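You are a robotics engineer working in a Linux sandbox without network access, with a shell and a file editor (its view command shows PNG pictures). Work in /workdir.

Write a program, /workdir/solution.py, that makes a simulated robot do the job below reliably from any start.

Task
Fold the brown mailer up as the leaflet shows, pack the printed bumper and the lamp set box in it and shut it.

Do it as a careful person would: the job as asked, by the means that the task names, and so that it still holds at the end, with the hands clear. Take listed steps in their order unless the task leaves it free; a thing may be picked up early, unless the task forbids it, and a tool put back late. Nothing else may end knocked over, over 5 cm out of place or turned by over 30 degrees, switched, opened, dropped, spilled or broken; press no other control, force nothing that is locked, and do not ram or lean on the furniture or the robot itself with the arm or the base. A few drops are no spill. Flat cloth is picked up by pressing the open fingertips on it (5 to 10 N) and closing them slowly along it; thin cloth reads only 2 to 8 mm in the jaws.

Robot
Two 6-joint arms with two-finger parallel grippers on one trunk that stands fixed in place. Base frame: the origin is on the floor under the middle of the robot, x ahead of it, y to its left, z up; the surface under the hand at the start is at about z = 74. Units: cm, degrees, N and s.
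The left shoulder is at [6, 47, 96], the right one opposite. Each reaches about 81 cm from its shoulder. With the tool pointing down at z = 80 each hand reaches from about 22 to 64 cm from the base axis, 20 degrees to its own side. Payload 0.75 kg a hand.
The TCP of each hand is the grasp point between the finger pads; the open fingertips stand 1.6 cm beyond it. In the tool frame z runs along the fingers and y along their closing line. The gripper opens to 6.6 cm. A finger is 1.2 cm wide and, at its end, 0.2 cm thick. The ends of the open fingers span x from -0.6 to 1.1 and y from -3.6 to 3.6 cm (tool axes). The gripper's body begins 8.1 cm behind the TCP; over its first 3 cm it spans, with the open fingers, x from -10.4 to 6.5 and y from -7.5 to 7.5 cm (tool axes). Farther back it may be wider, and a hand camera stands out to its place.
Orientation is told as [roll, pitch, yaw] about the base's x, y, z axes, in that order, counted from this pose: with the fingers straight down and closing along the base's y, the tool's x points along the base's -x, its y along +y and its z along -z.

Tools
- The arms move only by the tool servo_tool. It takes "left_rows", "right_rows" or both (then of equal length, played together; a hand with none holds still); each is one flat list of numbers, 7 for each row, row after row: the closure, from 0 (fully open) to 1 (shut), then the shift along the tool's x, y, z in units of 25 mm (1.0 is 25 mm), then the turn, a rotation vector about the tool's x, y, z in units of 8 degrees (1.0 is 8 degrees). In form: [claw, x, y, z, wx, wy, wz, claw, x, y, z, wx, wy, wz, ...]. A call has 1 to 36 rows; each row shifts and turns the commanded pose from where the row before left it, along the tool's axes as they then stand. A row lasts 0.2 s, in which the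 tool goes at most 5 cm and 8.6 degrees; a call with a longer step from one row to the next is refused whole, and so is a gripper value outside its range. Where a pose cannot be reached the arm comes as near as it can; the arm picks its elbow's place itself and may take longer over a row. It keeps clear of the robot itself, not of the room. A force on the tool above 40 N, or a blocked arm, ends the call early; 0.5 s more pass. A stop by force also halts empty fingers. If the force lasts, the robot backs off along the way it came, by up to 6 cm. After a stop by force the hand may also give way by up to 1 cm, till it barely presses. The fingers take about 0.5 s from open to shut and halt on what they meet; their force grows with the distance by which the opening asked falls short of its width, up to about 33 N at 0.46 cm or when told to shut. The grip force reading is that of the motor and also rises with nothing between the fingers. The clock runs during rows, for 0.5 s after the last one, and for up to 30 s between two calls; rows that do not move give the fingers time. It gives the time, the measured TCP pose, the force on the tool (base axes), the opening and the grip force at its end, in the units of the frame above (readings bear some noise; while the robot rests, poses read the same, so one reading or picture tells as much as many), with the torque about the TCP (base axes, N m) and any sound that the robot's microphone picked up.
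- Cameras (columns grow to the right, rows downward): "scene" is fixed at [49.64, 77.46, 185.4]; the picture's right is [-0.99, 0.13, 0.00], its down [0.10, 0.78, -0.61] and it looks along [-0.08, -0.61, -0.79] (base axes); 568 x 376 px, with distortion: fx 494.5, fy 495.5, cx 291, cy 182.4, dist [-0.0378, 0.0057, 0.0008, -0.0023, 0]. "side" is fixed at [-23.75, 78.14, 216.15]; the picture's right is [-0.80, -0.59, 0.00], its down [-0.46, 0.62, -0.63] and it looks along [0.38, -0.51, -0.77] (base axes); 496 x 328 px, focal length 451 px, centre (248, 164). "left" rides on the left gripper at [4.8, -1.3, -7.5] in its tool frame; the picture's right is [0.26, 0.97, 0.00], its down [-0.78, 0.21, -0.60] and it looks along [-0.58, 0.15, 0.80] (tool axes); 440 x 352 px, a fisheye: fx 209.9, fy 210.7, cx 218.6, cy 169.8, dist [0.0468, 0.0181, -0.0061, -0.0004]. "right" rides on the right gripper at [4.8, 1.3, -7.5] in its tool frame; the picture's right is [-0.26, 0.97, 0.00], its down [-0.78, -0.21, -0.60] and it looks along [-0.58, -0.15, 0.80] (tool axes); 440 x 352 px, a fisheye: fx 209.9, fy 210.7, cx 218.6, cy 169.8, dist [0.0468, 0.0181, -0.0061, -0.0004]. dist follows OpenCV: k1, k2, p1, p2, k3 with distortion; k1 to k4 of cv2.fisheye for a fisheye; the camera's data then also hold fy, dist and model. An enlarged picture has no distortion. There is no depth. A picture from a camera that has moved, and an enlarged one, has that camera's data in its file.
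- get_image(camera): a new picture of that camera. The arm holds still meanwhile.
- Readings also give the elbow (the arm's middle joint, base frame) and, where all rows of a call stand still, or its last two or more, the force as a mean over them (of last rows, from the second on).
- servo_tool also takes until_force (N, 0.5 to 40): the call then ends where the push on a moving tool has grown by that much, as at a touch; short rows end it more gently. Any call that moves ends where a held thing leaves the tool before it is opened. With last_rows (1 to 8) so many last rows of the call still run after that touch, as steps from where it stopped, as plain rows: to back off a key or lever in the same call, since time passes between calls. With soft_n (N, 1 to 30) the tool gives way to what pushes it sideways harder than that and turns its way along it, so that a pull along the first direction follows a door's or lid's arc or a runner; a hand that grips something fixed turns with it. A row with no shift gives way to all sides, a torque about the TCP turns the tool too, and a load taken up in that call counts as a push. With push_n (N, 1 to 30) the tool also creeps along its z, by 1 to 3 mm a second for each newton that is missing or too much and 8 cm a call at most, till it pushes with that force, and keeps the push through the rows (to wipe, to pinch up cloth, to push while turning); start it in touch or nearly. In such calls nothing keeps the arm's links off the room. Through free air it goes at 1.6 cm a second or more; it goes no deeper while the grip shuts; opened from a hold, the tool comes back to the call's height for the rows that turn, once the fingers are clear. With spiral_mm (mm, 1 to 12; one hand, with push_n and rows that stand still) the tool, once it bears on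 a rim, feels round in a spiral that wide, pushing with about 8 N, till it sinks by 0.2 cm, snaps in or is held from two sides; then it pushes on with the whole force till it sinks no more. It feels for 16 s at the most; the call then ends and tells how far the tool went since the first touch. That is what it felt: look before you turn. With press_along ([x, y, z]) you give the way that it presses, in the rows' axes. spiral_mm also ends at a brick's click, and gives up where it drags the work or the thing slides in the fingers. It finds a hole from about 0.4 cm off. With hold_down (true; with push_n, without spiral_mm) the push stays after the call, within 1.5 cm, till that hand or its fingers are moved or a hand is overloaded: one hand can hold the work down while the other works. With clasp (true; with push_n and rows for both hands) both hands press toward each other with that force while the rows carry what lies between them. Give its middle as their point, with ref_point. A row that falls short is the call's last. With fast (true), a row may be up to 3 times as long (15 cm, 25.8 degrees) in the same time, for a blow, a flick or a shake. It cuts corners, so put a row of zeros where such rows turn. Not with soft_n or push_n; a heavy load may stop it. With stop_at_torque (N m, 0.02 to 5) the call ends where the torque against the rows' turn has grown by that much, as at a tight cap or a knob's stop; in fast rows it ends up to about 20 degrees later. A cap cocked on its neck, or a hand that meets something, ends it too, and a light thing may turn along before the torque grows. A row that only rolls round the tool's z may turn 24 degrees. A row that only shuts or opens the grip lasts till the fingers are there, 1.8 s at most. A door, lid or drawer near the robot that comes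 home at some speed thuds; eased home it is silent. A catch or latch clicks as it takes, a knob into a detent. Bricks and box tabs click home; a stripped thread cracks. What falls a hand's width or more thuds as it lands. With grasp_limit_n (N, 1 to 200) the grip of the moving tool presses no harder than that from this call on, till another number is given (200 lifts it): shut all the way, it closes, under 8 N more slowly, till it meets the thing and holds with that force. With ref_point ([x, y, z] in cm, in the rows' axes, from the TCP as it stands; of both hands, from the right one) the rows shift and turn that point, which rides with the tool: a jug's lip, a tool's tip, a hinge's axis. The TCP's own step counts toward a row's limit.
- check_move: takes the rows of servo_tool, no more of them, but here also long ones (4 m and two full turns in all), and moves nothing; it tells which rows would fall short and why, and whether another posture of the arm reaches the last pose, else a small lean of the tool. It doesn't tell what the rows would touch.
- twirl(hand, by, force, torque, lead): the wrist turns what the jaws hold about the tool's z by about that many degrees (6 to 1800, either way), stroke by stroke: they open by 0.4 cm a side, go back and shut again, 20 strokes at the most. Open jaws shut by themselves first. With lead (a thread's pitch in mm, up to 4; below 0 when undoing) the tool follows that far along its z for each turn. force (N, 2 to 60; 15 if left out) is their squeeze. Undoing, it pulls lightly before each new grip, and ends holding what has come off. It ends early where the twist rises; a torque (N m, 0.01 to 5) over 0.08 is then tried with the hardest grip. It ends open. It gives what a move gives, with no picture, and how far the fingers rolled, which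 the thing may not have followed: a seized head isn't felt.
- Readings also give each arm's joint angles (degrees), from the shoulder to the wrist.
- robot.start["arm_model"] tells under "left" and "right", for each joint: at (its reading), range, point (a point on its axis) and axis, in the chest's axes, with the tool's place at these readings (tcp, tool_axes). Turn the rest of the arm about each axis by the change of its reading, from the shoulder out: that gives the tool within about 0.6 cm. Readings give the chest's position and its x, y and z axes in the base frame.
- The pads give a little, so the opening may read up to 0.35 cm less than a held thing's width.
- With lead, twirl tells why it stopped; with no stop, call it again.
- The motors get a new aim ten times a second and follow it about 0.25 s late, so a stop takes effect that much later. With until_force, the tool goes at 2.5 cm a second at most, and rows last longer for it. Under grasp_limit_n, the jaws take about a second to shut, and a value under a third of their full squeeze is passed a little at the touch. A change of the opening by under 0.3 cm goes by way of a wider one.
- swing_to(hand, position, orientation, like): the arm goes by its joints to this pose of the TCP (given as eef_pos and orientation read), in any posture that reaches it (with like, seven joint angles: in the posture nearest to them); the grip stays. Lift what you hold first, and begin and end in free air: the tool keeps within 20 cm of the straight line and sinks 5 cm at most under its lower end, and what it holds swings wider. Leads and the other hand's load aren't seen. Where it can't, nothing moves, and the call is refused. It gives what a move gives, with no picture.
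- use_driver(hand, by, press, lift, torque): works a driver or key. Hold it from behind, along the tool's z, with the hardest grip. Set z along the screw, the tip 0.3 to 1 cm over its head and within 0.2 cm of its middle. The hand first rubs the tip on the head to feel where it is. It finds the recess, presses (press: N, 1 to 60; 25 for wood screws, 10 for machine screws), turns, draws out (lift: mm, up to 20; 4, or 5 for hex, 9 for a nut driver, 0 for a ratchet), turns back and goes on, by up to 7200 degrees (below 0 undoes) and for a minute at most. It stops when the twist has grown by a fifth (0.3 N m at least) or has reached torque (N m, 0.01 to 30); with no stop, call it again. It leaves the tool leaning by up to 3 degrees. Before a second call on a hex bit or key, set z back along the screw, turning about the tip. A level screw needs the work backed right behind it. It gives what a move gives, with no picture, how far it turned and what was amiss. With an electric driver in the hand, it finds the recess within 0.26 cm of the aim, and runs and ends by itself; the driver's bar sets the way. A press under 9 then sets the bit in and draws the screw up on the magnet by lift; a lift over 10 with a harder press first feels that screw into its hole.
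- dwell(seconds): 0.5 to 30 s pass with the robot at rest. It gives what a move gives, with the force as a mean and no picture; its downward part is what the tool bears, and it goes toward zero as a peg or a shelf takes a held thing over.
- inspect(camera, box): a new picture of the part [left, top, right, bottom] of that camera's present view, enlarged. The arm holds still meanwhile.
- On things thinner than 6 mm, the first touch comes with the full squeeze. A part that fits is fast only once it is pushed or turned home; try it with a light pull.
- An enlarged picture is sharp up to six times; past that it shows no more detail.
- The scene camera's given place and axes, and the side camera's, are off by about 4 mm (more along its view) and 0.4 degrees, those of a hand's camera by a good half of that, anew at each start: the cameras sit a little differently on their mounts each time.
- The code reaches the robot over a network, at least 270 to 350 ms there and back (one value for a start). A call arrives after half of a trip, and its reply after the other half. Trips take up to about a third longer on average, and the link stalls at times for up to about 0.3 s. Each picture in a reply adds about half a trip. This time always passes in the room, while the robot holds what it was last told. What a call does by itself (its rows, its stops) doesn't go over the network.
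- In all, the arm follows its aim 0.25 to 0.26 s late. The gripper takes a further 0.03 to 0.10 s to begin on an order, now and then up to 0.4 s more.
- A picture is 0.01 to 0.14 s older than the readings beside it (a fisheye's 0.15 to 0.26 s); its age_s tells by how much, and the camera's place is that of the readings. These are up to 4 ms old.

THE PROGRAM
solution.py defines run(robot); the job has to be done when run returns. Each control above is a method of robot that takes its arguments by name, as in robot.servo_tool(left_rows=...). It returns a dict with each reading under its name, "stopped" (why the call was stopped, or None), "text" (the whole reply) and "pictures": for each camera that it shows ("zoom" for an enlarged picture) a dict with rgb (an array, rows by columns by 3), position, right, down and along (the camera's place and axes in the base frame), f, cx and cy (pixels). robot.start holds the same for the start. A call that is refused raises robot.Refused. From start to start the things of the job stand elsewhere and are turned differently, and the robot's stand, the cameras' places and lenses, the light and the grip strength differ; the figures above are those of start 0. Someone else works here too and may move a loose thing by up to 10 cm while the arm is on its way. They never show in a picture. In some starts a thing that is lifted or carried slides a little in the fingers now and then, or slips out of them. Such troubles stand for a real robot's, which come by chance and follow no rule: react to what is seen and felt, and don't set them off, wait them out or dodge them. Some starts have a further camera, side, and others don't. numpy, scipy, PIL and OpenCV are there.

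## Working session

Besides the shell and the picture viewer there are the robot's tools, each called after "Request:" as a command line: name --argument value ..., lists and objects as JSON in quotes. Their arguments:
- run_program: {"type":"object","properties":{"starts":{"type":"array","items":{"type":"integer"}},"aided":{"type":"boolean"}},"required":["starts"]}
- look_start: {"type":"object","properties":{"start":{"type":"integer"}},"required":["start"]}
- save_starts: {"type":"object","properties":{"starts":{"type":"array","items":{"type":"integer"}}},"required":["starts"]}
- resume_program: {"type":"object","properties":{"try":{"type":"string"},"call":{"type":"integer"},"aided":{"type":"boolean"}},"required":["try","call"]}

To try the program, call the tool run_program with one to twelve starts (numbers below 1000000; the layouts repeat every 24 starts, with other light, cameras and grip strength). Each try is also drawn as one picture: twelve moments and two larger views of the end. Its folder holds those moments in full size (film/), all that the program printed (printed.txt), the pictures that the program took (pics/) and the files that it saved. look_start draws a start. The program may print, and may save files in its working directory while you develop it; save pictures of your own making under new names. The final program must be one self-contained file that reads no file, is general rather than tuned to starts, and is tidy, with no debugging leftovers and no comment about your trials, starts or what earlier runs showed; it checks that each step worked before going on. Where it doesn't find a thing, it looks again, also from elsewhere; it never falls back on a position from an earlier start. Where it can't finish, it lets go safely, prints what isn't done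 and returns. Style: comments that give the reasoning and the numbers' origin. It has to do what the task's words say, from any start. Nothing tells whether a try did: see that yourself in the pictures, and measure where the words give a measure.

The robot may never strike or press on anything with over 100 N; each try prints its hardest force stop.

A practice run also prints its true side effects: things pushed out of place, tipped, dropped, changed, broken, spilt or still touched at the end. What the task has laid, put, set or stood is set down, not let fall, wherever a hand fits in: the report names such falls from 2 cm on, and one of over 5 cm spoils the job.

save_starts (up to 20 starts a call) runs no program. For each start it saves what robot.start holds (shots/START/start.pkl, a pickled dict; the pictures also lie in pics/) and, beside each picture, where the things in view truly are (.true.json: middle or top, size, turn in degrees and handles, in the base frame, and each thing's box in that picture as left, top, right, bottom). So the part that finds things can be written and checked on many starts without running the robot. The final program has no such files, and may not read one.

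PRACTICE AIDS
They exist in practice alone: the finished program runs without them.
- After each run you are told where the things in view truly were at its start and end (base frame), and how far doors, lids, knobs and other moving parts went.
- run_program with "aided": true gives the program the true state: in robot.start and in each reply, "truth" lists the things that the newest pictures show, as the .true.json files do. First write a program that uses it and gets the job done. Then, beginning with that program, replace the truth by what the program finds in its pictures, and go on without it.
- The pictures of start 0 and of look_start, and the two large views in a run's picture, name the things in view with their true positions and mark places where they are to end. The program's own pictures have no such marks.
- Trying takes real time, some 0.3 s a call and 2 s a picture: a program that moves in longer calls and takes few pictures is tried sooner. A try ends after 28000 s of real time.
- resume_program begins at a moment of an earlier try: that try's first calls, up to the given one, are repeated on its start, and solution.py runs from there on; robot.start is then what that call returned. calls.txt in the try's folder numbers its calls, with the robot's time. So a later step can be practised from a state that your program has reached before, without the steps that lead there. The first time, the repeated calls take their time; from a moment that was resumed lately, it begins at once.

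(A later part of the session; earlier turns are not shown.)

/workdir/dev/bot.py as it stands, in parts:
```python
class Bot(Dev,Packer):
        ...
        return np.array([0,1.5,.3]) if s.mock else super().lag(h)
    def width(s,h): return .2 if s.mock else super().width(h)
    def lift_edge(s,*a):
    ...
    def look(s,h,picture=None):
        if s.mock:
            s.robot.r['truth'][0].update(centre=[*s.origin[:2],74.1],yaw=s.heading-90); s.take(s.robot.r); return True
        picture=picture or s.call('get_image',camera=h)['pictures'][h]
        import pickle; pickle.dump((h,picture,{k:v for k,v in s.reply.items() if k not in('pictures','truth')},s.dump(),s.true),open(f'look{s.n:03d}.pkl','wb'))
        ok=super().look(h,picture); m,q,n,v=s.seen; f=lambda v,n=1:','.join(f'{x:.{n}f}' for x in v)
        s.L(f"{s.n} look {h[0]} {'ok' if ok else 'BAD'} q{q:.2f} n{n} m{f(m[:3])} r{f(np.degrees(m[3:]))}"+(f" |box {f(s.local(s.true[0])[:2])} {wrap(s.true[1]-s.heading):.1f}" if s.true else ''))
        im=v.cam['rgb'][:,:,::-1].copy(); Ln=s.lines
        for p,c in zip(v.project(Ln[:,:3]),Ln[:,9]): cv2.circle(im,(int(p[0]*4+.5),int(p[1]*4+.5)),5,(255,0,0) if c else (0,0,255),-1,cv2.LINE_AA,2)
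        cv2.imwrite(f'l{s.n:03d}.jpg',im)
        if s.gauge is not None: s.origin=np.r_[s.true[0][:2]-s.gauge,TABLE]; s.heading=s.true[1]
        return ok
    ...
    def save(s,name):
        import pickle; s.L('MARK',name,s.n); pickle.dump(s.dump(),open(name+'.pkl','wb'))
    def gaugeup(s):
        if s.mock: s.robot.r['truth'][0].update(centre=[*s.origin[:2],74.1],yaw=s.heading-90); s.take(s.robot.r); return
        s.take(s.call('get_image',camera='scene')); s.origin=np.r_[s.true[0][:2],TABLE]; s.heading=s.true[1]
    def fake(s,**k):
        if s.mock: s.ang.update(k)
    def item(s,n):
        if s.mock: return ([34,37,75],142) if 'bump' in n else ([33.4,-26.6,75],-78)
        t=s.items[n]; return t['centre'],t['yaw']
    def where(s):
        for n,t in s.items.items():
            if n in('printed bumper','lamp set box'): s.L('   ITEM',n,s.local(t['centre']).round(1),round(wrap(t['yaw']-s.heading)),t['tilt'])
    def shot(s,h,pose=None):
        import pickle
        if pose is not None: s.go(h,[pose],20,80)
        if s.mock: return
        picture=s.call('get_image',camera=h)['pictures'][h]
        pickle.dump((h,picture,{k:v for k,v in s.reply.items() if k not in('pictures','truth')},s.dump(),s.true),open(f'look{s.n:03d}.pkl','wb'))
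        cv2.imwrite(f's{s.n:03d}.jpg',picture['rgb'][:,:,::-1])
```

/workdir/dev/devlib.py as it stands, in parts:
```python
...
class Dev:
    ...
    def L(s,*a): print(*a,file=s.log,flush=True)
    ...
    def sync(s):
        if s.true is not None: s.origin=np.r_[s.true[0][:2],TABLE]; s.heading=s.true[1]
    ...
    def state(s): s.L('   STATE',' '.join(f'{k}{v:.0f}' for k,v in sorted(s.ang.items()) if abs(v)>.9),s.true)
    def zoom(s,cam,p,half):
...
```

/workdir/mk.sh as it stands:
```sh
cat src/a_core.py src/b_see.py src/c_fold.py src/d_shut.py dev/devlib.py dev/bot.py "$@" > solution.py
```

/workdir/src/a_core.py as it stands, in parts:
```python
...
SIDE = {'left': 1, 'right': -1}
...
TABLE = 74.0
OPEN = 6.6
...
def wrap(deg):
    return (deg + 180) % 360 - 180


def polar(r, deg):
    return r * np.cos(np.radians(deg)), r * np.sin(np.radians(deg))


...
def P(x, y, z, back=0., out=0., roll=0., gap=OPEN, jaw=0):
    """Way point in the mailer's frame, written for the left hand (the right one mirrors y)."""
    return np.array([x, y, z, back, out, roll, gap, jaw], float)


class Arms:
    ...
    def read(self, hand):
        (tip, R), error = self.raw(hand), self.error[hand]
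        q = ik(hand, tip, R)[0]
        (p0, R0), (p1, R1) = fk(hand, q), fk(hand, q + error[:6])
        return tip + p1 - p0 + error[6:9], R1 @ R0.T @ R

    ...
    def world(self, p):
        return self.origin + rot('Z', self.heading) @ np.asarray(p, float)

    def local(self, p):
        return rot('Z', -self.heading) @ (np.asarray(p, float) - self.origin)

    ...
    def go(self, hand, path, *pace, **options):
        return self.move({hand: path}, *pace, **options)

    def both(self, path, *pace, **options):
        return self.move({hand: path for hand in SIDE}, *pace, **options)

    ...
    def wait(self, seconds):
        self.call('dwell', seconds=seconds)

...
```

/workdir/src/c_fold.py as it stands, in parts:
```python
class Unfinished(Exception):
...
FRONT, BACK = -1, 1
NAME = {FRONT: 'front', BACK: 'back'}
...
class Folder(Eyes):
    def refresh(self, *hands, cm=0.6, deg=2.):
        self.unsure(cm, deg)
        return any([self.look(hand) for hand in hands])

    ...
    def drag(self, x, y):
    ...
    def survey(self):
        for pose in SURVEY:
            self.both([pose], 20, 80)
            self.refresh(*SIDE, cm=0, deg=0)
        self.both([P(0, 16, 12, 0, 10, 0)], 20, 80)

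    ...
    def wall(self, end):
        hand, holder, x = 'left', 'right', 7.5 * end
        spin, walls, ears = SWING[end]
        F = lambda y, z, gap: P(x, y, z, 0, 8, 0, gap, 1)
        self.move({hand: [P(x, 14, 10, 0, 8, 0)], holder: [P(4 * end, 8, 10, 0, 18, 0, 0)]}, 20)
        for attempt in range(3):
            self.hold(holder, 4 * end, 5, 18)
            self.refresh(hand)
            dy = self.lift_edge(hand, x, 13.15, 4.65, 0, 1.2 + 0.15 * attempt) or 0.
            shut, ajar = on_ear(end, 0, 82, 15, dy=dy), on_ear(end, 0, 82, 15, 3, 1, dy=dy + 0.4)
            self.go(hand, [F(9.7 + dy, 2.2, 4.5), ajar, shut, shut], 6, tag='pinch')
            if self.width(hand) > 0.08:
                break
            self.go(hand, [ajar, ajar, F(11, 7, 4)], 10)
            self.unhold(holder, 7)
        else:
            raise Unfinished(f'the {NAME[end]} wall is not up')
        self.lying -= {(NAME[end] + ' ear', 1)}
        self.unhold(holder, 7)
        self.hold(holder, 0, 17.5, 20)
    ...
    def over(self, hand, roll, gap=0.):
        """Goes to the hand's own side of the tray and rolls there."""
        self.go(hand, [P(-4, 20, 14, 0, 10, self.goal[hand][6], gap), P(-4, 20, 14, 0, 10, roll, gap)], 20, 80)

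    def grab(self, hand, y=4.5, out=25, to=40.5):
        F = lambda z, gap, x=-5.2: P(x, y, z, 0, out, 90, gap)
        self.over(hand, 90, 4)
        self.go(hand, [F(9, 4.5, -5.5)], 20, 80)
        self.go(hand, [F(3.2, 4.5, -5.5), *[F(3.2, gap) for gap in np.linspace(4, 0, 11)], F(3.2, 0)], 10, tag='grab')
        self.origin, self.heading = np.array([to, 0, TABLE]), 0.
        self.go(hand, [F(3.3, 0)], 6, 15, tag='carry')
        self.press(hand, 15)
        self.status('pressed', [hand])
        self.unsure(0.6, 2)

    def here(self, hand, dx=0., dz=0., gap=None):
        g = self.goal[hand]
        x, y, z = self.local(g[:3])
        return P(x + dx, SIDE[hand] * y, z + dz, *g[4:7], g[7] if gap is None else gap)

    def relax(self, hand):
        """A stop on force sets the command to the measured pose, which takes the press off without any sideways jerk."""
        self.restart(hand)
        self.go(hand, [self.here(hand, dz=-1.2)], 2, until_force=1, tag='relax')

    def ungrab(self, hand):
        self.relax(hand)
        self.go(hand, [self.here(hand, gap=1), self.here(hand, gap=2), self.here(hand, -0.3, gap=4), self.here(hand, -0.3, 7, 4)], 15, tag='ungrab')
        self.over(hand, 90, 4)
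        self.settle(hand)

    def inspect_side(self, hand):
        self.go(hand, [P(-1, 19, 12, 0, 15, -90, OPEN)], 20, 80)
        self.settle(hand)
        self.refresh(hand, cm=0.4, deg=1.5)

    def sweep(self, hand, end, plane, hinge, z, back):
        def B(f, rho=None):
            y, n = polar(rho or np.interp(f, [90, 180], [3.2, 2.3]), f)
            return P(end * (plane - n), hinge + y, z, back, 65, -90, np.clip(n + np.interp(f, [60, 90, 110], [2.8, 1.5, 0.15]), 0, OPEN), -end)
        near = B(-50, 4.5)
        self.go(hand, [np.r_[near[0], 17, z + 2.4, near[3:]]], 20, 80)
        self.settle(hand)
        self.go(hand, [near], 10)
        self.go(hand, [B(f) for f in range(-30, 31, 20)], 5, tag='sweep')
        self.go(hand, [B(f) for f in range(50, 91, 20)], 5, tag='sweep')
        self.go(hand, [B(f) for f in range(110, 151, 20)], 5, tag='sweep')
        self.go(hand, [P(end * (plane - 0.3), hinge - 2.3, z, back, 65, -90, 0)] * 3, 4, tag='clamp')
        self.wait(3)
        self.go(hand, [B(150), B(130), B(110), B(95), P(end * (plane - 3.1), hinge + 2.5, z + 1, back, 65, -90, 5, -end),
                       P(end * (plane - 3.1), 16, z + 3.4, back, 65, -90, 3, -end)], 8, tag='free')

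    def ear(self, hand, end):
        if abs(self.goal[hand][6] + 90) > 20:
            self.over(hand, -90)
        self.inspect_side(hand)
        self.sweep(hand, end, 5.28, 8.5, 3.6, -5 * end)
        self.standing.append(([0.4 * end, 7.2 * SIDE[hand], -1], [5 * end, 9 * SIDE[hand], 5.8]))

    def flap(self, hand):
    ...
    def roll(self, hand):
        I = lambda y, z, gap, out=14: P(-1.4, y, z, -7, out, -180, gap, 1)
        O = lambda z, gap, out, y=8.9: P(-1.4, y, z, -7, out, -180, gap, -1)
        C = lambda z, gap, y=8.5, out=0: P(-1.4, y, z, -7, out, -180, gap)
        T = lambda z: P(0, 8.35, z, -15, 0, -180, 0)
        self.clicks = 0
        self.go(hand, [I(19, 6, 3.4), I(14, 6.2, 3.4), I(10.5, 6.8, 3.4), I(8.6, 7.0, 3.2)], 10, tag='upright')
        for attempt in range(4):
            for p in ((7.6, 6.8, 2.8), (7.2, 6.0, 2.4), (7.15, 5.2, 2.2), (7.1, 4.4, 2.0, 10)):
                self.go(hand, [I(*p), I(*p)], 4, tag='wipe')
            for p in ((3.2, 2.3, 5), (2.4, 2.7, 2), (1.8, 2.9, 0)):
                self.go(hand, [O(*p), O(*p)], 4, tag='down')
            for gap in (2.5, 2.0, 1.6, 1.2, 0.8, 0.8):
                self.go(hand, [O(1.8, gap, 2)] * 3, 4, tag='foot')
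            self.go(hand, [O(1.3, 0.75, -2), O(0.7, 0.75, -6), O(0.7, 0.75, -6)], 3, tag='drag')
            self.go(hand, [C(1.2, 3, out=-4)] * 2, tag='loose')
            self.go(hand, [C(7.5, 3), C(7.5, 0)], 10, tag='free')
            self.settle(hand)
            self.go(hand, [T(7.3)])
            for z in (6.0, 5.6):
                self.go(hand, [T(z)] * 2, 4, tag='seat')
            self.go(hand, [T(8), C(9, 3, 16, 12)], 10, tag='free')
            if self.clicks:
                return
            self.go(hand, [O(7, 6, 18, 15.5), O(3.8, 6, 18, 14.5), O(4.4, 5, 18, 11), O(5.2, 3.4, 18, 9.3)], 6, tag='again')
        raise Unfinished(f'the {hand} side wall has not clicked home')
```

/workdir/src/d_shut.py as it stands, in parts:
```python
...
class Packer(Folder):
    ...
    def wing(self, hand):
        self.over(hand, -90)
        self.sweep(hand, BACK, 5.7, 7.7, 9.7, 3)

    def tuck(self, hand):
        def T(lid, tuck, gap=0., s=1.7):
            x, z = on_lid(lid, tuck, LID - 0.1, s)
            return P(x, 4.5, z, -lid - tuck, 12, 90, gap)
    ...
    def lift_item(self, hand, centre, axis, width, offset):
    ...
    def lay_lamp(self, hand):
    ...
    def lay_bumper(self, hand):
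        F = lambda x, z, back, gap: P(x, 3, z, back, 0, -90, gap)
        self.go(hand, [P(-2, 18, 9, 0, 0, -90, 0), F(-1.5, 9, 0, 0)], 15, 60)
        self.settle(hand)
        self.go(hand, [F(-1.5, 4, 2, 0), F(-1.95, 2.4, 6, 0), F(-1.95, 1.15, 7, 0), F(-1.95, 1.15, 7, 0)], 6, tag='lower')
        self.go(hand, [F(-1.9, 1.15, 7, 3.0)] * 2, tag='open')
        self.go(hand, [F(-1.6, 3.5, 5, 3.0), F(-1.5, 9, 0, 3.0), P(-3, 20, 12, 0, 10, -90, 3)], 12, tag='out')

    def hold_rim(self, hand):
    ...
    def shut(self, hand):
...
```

```bash
cd /workdir; d=$(ls -d runs/* | tail -1); echo $d; grep -E "deep|crease|foot|drag|seat|again|heard|STATE|sweep|clamp|rim|cap|enter|push|home|off|ITEM|40 N" $d/log.txt | sed -E 's/!!.*//' | cut -c1-130
```

```text
runs/064_start54
   STATE B87 F88 Lbe100 Lfe100 Rbe100 Rfe100 Rw1 (array([41.9, -0.5, 74.2]), 1.0, 0)
10 off |r -2.8,-17.8,0.6 e0.0,-0.1,-0.1 F-11,-8,4 w6.61 |box -0.0,-0.0 0 Ri20 Rt0
16 deep |r -0.7,-10.1,5.6 e0.2,-0.0,-0.2 F12,12,-1 w0.22 |box -0.0,-0.1 -1 Ri7 Rt1
17 crease |r -0.8,-10.7,5.6 e0.1,0.4,0.3 F-11,-10,4 w0.23 |box -0.0,-0.2 -1 t1 Ro71 Rt16
18 crease |r -0.7,-11.7,5.0 e0.2,0.4,0.3 F-12,-12,6 w0.27 |box -0.0,-0.2 -1 Ri6 Ro59 Rt40
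19 crease |r -0.7,-12.7,4.3 e0.2,0.2,0.2 F-12,-13,7 w0.28 |box -0.0,-0.2 -1 Ro46 Rt63
31 foot |r -1.3,-7.8,1.6 e0.0,0.0,0.0 F-0,0,1 w2.85 |box 0.1,-0.3 -1 Ri61 Rt98
32 foot |r -1.3,-7.9,1.6 e0.1,-0.0,-0.2 F15,15,-8 w2.05 |box 0.1,-0.3 -1 Ri79 Rt87
33 foot |r -1.3,-8.4,1.7 e0.0,0.0,0.0 F0,-1,1 w1.62 |box 0.1,-0.3 0 Ri109 Rt70
34 foot |r -1.5,-8.3,1.5 e-0.1,-0.0,-0.3 F13,14,-6 w1.24 |box 0.1,-0.3 0
35 foot |r -1.5,-8.5,1.5 e-0.1,0.0,-0.3 F13,16,-2 w0.88 |box 0.1,-0.3 0 Rt72
36 foot |r -1.5,-8.5,1.5 e-0.1,-0.0,-0.3 F11,14,-1 w0.88 |box 0.1,-0.3 0
   TEXT 37 heard: click
37 drag |r -1.3,-8.5,1.4 e0.1,0.0,0.8 F-15,-19,13 w0.96 |box 0.2,-0.3 0 Ri101 Rt80
41 seat |r -0.0,-8.1,6.2 e-0.0,0.3,0.2 F1,3,6 w0.00 |box 0.2,-0.3 0
42 seat |r -0.0,-8.0,6.1 e-0.0,0.4,0.5 F-4,-3,10 w0.00 |box 0.2,-0.3 0 Ri99
   STATE B86 F87 Lbe100 Lfe100 Rbe89 Rfe89 Ri99 Ro90 Rt80 Rw1 (array([42.1, -0.9, 74.2]), 1.0, 0)
62 off |l -2.9,17.6,0.5 e-0.1,-0.2,-0.1 F-11,7,3 w6.57 |box 0.2,-0.0 0 t1 Li17 Lo-0 Lt2
68 deep |l -0.9,10.2,5.8 e0.0,0.1,0.0 F12,-10,-0 w0.22 |box 0.2,0.3 0 t1 Li7 Lt-2
69 crease |l -0.8,10.6,5.7 e0.1,-0.5,0.4 F-10,8,8 w0.27 |box 0.2,0.3 0 t1 Lo74 Lt12 Rt91
70 crease |l -0.8,11.6,5.3 e0.1,-0.5,0.6 F-11,9,9 w0.30 |box 0.2,0.3 0 t1 Li5 Lo63 Lt35 Ri87
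71 crease |l -0.7,12.8,4.6 e0.2,-0.1,0.5 F-10,15,10 w0.34 |box 0.2,0.2 0 t1 Li3 Lo48 Lt63 Rt93 
83 foot |l -1.2,7.9,2.2 e0.2,0.2,0.3 F10,-13,-5 w2.53 |box 0.4,0.1 -1 t1 Li61
84 foot |l -1.2,8.1,2.1 e0.2,0.2,0.3 F11,-13,-0 w2.14 |box 0.5,0.1 -1 t1 Li68 Lt94
85 foot |l -1.2,8.2,2.2 e0.2,0.1,0.4 F8,-9,0 w1.78 |box 0.4,0.1 -1 t1 Li84 Lt83
86 foot |l -1.3,8.7,2.2 e0.0,0.0,0.0 F-8,7,1 w1.47 |box 0.5,0.1 -1 t1 Li100 Lt79
   TEXT 87 heard: click
87 foot |l -1.2,8.6,2.2 e0.2,0.1,0.4 F-10,14,10 w0.95 |box 0.5,0.1 -1 t1 Lo90
88 foot |l -1.2,8.6,2.2 e0.2,0.1,0.4 F-10,14,9 w0.95 |box 0.5,0.1 -1 t1
89 drag |l -0.9,8.6,1.7 e0.5,0.1,1.0 F-12,17,14 w0.94 |box 0.5,0.1 -1 Lt81
93 seat |l 0.1,8.2,6.2 e0.1,-0.2,0.2 F1,-2,7 w0.00 |box 0.5,0.1 -1 t1
94 seat |l 0.1,8.1,6.1 e0.1,-0.3,0.5 F0,-0,10 w0.00 |box 0.5,0.1 -1 t1 Li97 Lt82
   STATE B86 F86 Lbe90 Lfe89 Li96 Lo90 Lt83 Rbe89 Rfe89 Ri84 Ro89 Rt95 Rw1 (array([41.7,  0.9, 74.2]), -3.0, 1)
102 sweep |l 6.7,10.7,9.3 e0.4,0.2,-0.3 F17,-3,-9 w4.33 |box -0.1,0.1 1 t1 Lw22
103 sweep |l 5.3,8.1,9.3 e0.5,0.4,-0.3 F16,-1,-8 w4.68 |box -0.1,0.1 1 t1 Lw92 lid4
104 sweep |l 5.5,5.7,9.3 e0.4,0.2,-0.3 F-14,8,5 w1.26 |box 0.0,0.0 0 t1 Lw157 lid-3
105 clamp |l 5.6,5.5,9.3 e0.2,0.1,-0.4 F-15,7,5 w0.46 |box 0.0,0.0 0 t1 Lw172 lid1
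   STATE B86 F86 Lbe89 Lfe89 Li96 Lo90 Lt83 Lw100 Rbe89 Rfe89 Ri84 Ro89 Rt95 Rw1 (array([41.8,  0.9, 74.3]), -3.0, 1)
124 sweep |r 6.8,-10.8,9.4 e0.5,-0.3,-0.2 F15,2,-9 w4.35 |box 0.1,-0.1 0 t1 B90 Rw14
125 sweep |r 6.0,-8.6,9.5 e1.2,-0.9,-0.0 F6,-7,-6 w4.61 |box 0.1,-0.1 1 t4 F91 Rw32
126 sweep |r 5.9,-6.0,9.5 e0.8,-0.5,-0.1 F-10,-11,6 w1.39 |box 0.1,0.0 1 t4 Rw24 lid6
127 clamp |r 5.8,-5.6,9.4 e0.4,-0.2,-0.3 F-12,-5,6 w0.00 |box 0.1,0.0 1 t3 Rw19 lid2
   STATE B91 F91 Lbe90 Lfe90 Li96 Lo90 Lt83 Lw100 Rbe90 Rfe90 Ri84 Ro90 Rt95 Rw14 lid2 (array([37.1, -1.6, 74.5]), -5.0, 4)
   STOP 132 stopped in row 4 (right hand): the force on the tool passed its limit at 40 N (the readings are from after the stop); 
   TEXT 132 stops so far: 1, the hardest at 40 N
   STATE B91 F89 Lbe90 Lfe90 Li96 Lo90 Lt84 Lw100 Rbe90 Rfe90 Ri85 Ro90 Rt95 Rw14 tuck-23 (array([37.3, -1.4, 74.3]), -2.0, 2)
159 push |r 3.5,-1.6,4.7 e1.4,0.9,2.9 F8,7,12 w4.64 |box 0.2,1.1 5 t8 
   ITEM printed bumper [-1.3 37.8  0.8] 139 0
   ITEM lamp set box [ 2.6 -2.3  1.2] -95 0
   STOP 168 stopped in row 10 (left hand): the force on the tool passed its limit at 40 N (the readings are from after the stop); 
   TEXT 168 stops so far: 2, the hardest at 40 N
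   ITEM printed bumper [-2.8  2.   1.5] 104 90
   ITEM lamp set box [ 2.7 -2.1  1.2] -94 0
179 rim |r 0.2,-8.4,6.1 e0.2,0.1,-0.3 F-8,-8,20 w6.61 |box 0.5,0.2 2 Rbe91 Rt89
182 cap |l 12.1,6.4,14.4 e0.0,0.0,0.0 F-7,3,5 w5.84 |box 0.5,0.2 2 
183 cap |l 7.5,2.1,13.9 e-0.1,0.1,-2.1 F30,-11,-10 w5.82 |box -0.4,0.7 8 t1 Rw4 lid12 tuck-22 
184 cap |l 4.3,2.2,13.6 e-0.1,0.2,-1.6 F25,-11,-8 w5.82 |box -0.8,0.8 11 B91 Rbe90 Rfe90 tuck-23
185 cap |l 1.5,2.1,12.4 e-0.2,0.1,-1.4 F20,-9,-7 w5.82 |box -4.8,1.0 25 lid10 
186 cap |l 0.1,2.2,10.8 e-0.2,0.2,-1.3 F17,-9,-6 w5.82 |box -6.7,0.3 27 
187 cap |l -0.6,2.0,9.3 e-0.2,0.0,-1.1 F14,-7,-7 w5.82 |box -7.7,-0.2 28 
188 cap |l -0.7,2.1,8.1 e-0.1,0.1,-0.9 F14,-7,-7 w5.82 |box -8.0,-0.4 28 
189 cap |l -1.0,2.1,7.2 e-0.1,0.1,-0.9 F13,-7,-7 w5.81 |box -8.5,-0.7 28 lid7 
190 cap |l -1.3,2.2,6.3 e-0.3,0.2,-1.2 F12,-7,-9 w5.83 |box -9.1,-1.0 31 
191 enter |l -1.7,2.1,6.1 e-0.2,0.1,-1.1 F-11,7,5 w5.84 |box -9.2,-1.1 32 
192 push |l -2.2,2.1,6.1 e-0.0,0.1,-1.1 F5,-4,-3 w6.62 |box -9.9,-1.2 33 
193 push |l -2.5,2.1,5.9 e-0.2,0.1,-1.0 F-11,6,4 w6.63 |box -10.1,-1.4 33
194 push |l -2.5,2.1,5.8 e-0.2,0.1,-1.0 F-11,7,6 w6.63 |box -10.1,-1.4 33
195 push |l -2.6,2.1,5.6 e-0.3,0.1,-1.1 F-13,6,5 w6.63 |box -10.1,-1.4 33
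196 off |l -2.5,2.0,9.6 e-0.2,0.0,-1.0 F-1,-1,-7 w6.63 |box -10.1,-1.4 33
198 home |l -3.6,0.0,5.5 e-0.3,0.0,-1.1 F3,-2,6 w0.00 |box -10.4,-1.5 34 t13 
199 home |l -3.6,0.1,5.0 e-0.3,0.1,-1.1 F4,-2,6 w0.00 |box -10.4,-1.5 34 t13 
200 home |l -3.7,0.1,4.6 e-0.4,0.1,-1.1 F1,-1,6 w0.00 |box -10.5,-1.5 34 t14 
201 home |l -3.6,0.1,4.3 e-0.3,0.1,-1.0 F1,0,7 w0.00 |box -10.5,-1.5 34 t14 lid15 
202 off |l -3.4,0.1,10.5 e-0.1,0.1,-1.5 F1,-0,-8 w0.00 |box -12.1,-2.8 33 t6 lid8 
   STATE B91 F84 Lbe90 Lfe89 Li89 Lo89 Lt90 Lw100 Rbe90 Rfe90 Ri91 Ro90 Rt89 Rw5 lid8 tuck-24 (array([27.1, -3.9, 74.7]), 27.0, 6)
   STATE B91 F84 Lbe90 Lfe89 Li89 Lo89 Lt90 Lw100 Rbe90 Rfe90 Ri91 Ro90 Rt89 Rw5 lid7 tuck-24 (array([27.1, -3.7, 74.1]), 28.0, 0)
   ITEM printed bumper [-4.2  1.8  1.5] 90 90
   ITEM lamp set box [ 2.2 -2.4  1.2] -90 0
```

```bash
cd /workdir
python3 - <<'E'
s=open('src/c_fold.py').read()
s=s.replace("""    def sweep(self, hand, end, plane, hinge, z, back):
        def B(f, rho=None):
            y, n = polar(rho or np.interp(f, [90, 180], [3.2, 2.3]), f)
""","""    def sweep(self, hand, end, plane, hinge, z, back, radius, give):
        def B(f, rho=None):
            y, n = polar(rho or np.interp(f, [90, 180], [radius, 2.3]), f)
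            n += np.interp(f, [0, 30, 70, 110], [0, give, give, 0])
""")
s=s.replace("""        self.wait(3)
        self.go(hand, [B(150)""","""        if self.width(hand) < 0.33:
            self.go(hand, [P(end * (plane + 0.5), y, z, back, 65, -90, 2.5) for y in (hinge - 2.3, hinge + 7)], 6, tag='missed')
            return False
        self.wait(3)
        self.go(hand, [B(150)""")
s=s.replace("back, 65, -90, 3, -end)], 8, tag='free')\n","back, 65, -90, 3, -end)], 8, tag='free')\n        return True\n")
s=s.replace("""        self.inspect_side(hand)
        self.sweep(hand, end, 5.28, 8.5, 3.6, -5 * end)
""","""        for attempt in range(3):
            self.inspect_side(hand)
            if self.sweep(hand, end, 5.28, 8.5, 3.6, -5 * end, 3.2, 0.4 * attempt):
                break
        else:
            raise Unfinished(f'the {hand} {NAME[end]} ear is not folded in')
""")
s=s.replace("P(-1, 19, 12, 0, 15, -90, OPEN)","P(0, 20, 13, 0, 20, -90, OPEN)")
s=s.replace("F = lambda z, gap, x=-5.2: P(x, y, z, 0, out, 90, gap)","F = lambda z, gap, x=-5.2, back=0: P(x, y, z, back, out, 90, gap)")
s=s.replace("self.go(hand, [F(3.3, 0)], 6, 15, tag='carry')","self.go(hand, [F(3.3, 0, -5.1, 3)], 6, 15, tag='carry')")
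s=s.replace("for z in (6.0, 5.6):\n                self.go(hand, [T(z)] * 2, 4, tag='seat')","self.go(hand, [T(5.6)] * 2, 3, tag='seat')").replace("P(0, 8.35, z, -15","P(0, 8.5, z, -15")
open('src/c_fold.py','w').write(s)
s=open('src/d_shut.py').read()
s=s.replace("""        self.sweep(hand, BACK, 5.7, 7.7, 9.7, 3)
""","""        for attempt in range(3):
            self.gaugeup()
            if self.sweep(hand, BACK, 5.6, 7.7, 10.4, 2, 3.8, 0.6 + 0.5 * attempt):
                return
        raise Unfinished(f'the {hand} wing is not folded in')
""")
open('src/d_shut.py','w').write(s)
s=open('dev/bot.py').read()
s=s.replace("def width(s,h): return .2 if s.mock","def width(s,h): return .5 if s.mock")
s=s.replace("s.origin=np.r_[s.true[0][:2],TABLE]; s.heading=s.true[1]\n    def fake","s.L('   gauge',s.local(s.true[0]-np.r_[s.gauge[:2],0])[:2].round(1),round(wrap(s.true[1]-s.gauge[2]-s.heading),1)); s.origin=np.r_[s.true[0][:2]-s.gauge[:2],TABLE]; s.heading=s.true[1]-s.gauge[2]\n    def fake")
s=s.replace("if s.gauge is not None: s.origin=np.r_[s.true[0][:2]-s.gauge,TABLE]; s.heading=s.true[1]","if s.gauge is not None: s.origin=np.r_[s.true[0][:2]-s.gauge[:2],TABLE]; s.heading=s.true[1]-s.gauge[2]")
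s=s.replace("t=s.items[n]; return t['centre'],t['yaw']","t=s.items[n]; return np.array(t['centre'])-np.r_[s.gauge[:2],0],t['yaw']")
open('dev/bot.py','w').write(s)
E
cat > dev/rest.py <<'E'
def rest(b):
    b.fake(Lo=90,Lt=90,Li=90); b.over('left',-90); b.shot('left',P(0,20,13,0,20,-90)); b.shot('left',P(-1,15,10,0,10,-90))
    b.wing('left'); b.fake(Lw=100); b.state(); b.over('left',-90)
    b.ungrab('right'); b.gaugeup(); b.grab('left',2,8,37); b.over('right',-90); b.shot('right',P(0,20,13,0,20,-90)); b.shot('right',P(-1,15,10,0,10,-90))
    b.wing('right'); b.fake(Rw=100); b.state(); b.gaugeup(); b.save('wings'); b.tuck('right'); b.fake(lid=-35,tuck=58); b.state()
    b.over('right',-90); b.ungrab('left'); b.over('left',-90); b.gaugeup(); b.shot('right',P(-3,14,14,0,15,-90)); b.shot('right',P(-3,8,12,0,5,-90)); b.over('right',-90); b.save('bent')
    b.lift_item('right',*b.item('lamp set box'),4.2,0); b.shot('right'); b.lay_lamp('right'); b.gaugeup(); b.where()
    b.lift_item('left',*b.item('printed bumper'),2.4,2.8); b.shot('left'); b.lay_bumper('left'); b.gaugeup(); b.where(); b.shot('left',P(-3,14,14,0,15,-90)); b.shot('left',P(-3,8,12,0,5,-90)); b.over('left',-90); b.save('packed')
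    close(b)
def close(b):
    b.fake(lid=0,tuck=0,Lw=0,Rw=0,B=0); b.hold_rim('right'); b.shut('left'); b.state(); b.over('left',-90)
    b.relax('right'); b.go('right',[b.here('right',dz=5)]); b.over('right',-90); b.wait(10); b.gaugeup(); b.state(); b.where(); b.shot('left',P(-3,14,14,0,15,-90)); b.go('left',[P(-6,26,14,0,10,-90)],20); b.zoom('scene',(0,0,5),14)
E
cat > dev/r1.py <<'E'
def run(robot):
    b=Bot(robot); b.sync(); b.origin=b.origin+[.5,-.5,0]
    try:
        b.both([P(0,14,12,0,10,0)],20,frame=(b.world([4,0,0])*[.5,.5,1]+[19,0,0],0.)); b.refresh(*SIDE,cm=1,deg=2)
        b.drag(36,1); b.survey(); b.gauge=np.r_[b.true[0][:2]-b.origin[:2],b.true[1]-b.heading]; b.L('GAUGE',b.gauge); b.wall(FRONT); b.state(); b.drag(36,1); b.wall(BACK); b.state(); b.save('walls')
        if not b.mock and min(b.ang['F'],b.ang['B'])<65: return
        b.grab('right'); b.ear('left',FRONT); b.ear('left',BACK); b.state()
        b.over('left',-90); b.ungrab('right'); b.gaugeup()
        b.grab('left'); b.ear('right',FRONT); b.ear('right',BACK); b.state(); b.save('ears')
        b.flap('right'); b.state(); b.fake(Ro=90,Rt=90,Ri=90); b.save('flap1')
        b.ungrab('left'); b.gaugeup(); b.grab('right',1,42); b.flap('left'); b.state(); b.save('flap2')
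        rest(b)
    except Unfinished as e: b.L('UNFINISHED',e); b.state()
E
sh mk.sh dev/rest.py dev/r1.py; CX=38 CY=1 python3 dev/mock.py | cut -c1-150
```

```text
190 down   HH 2.1 rail/cam@0/2
216 relax   rrail~Ro 0.3@2/3
217 ungrab   rrail~Ro 0.3@2/6
```

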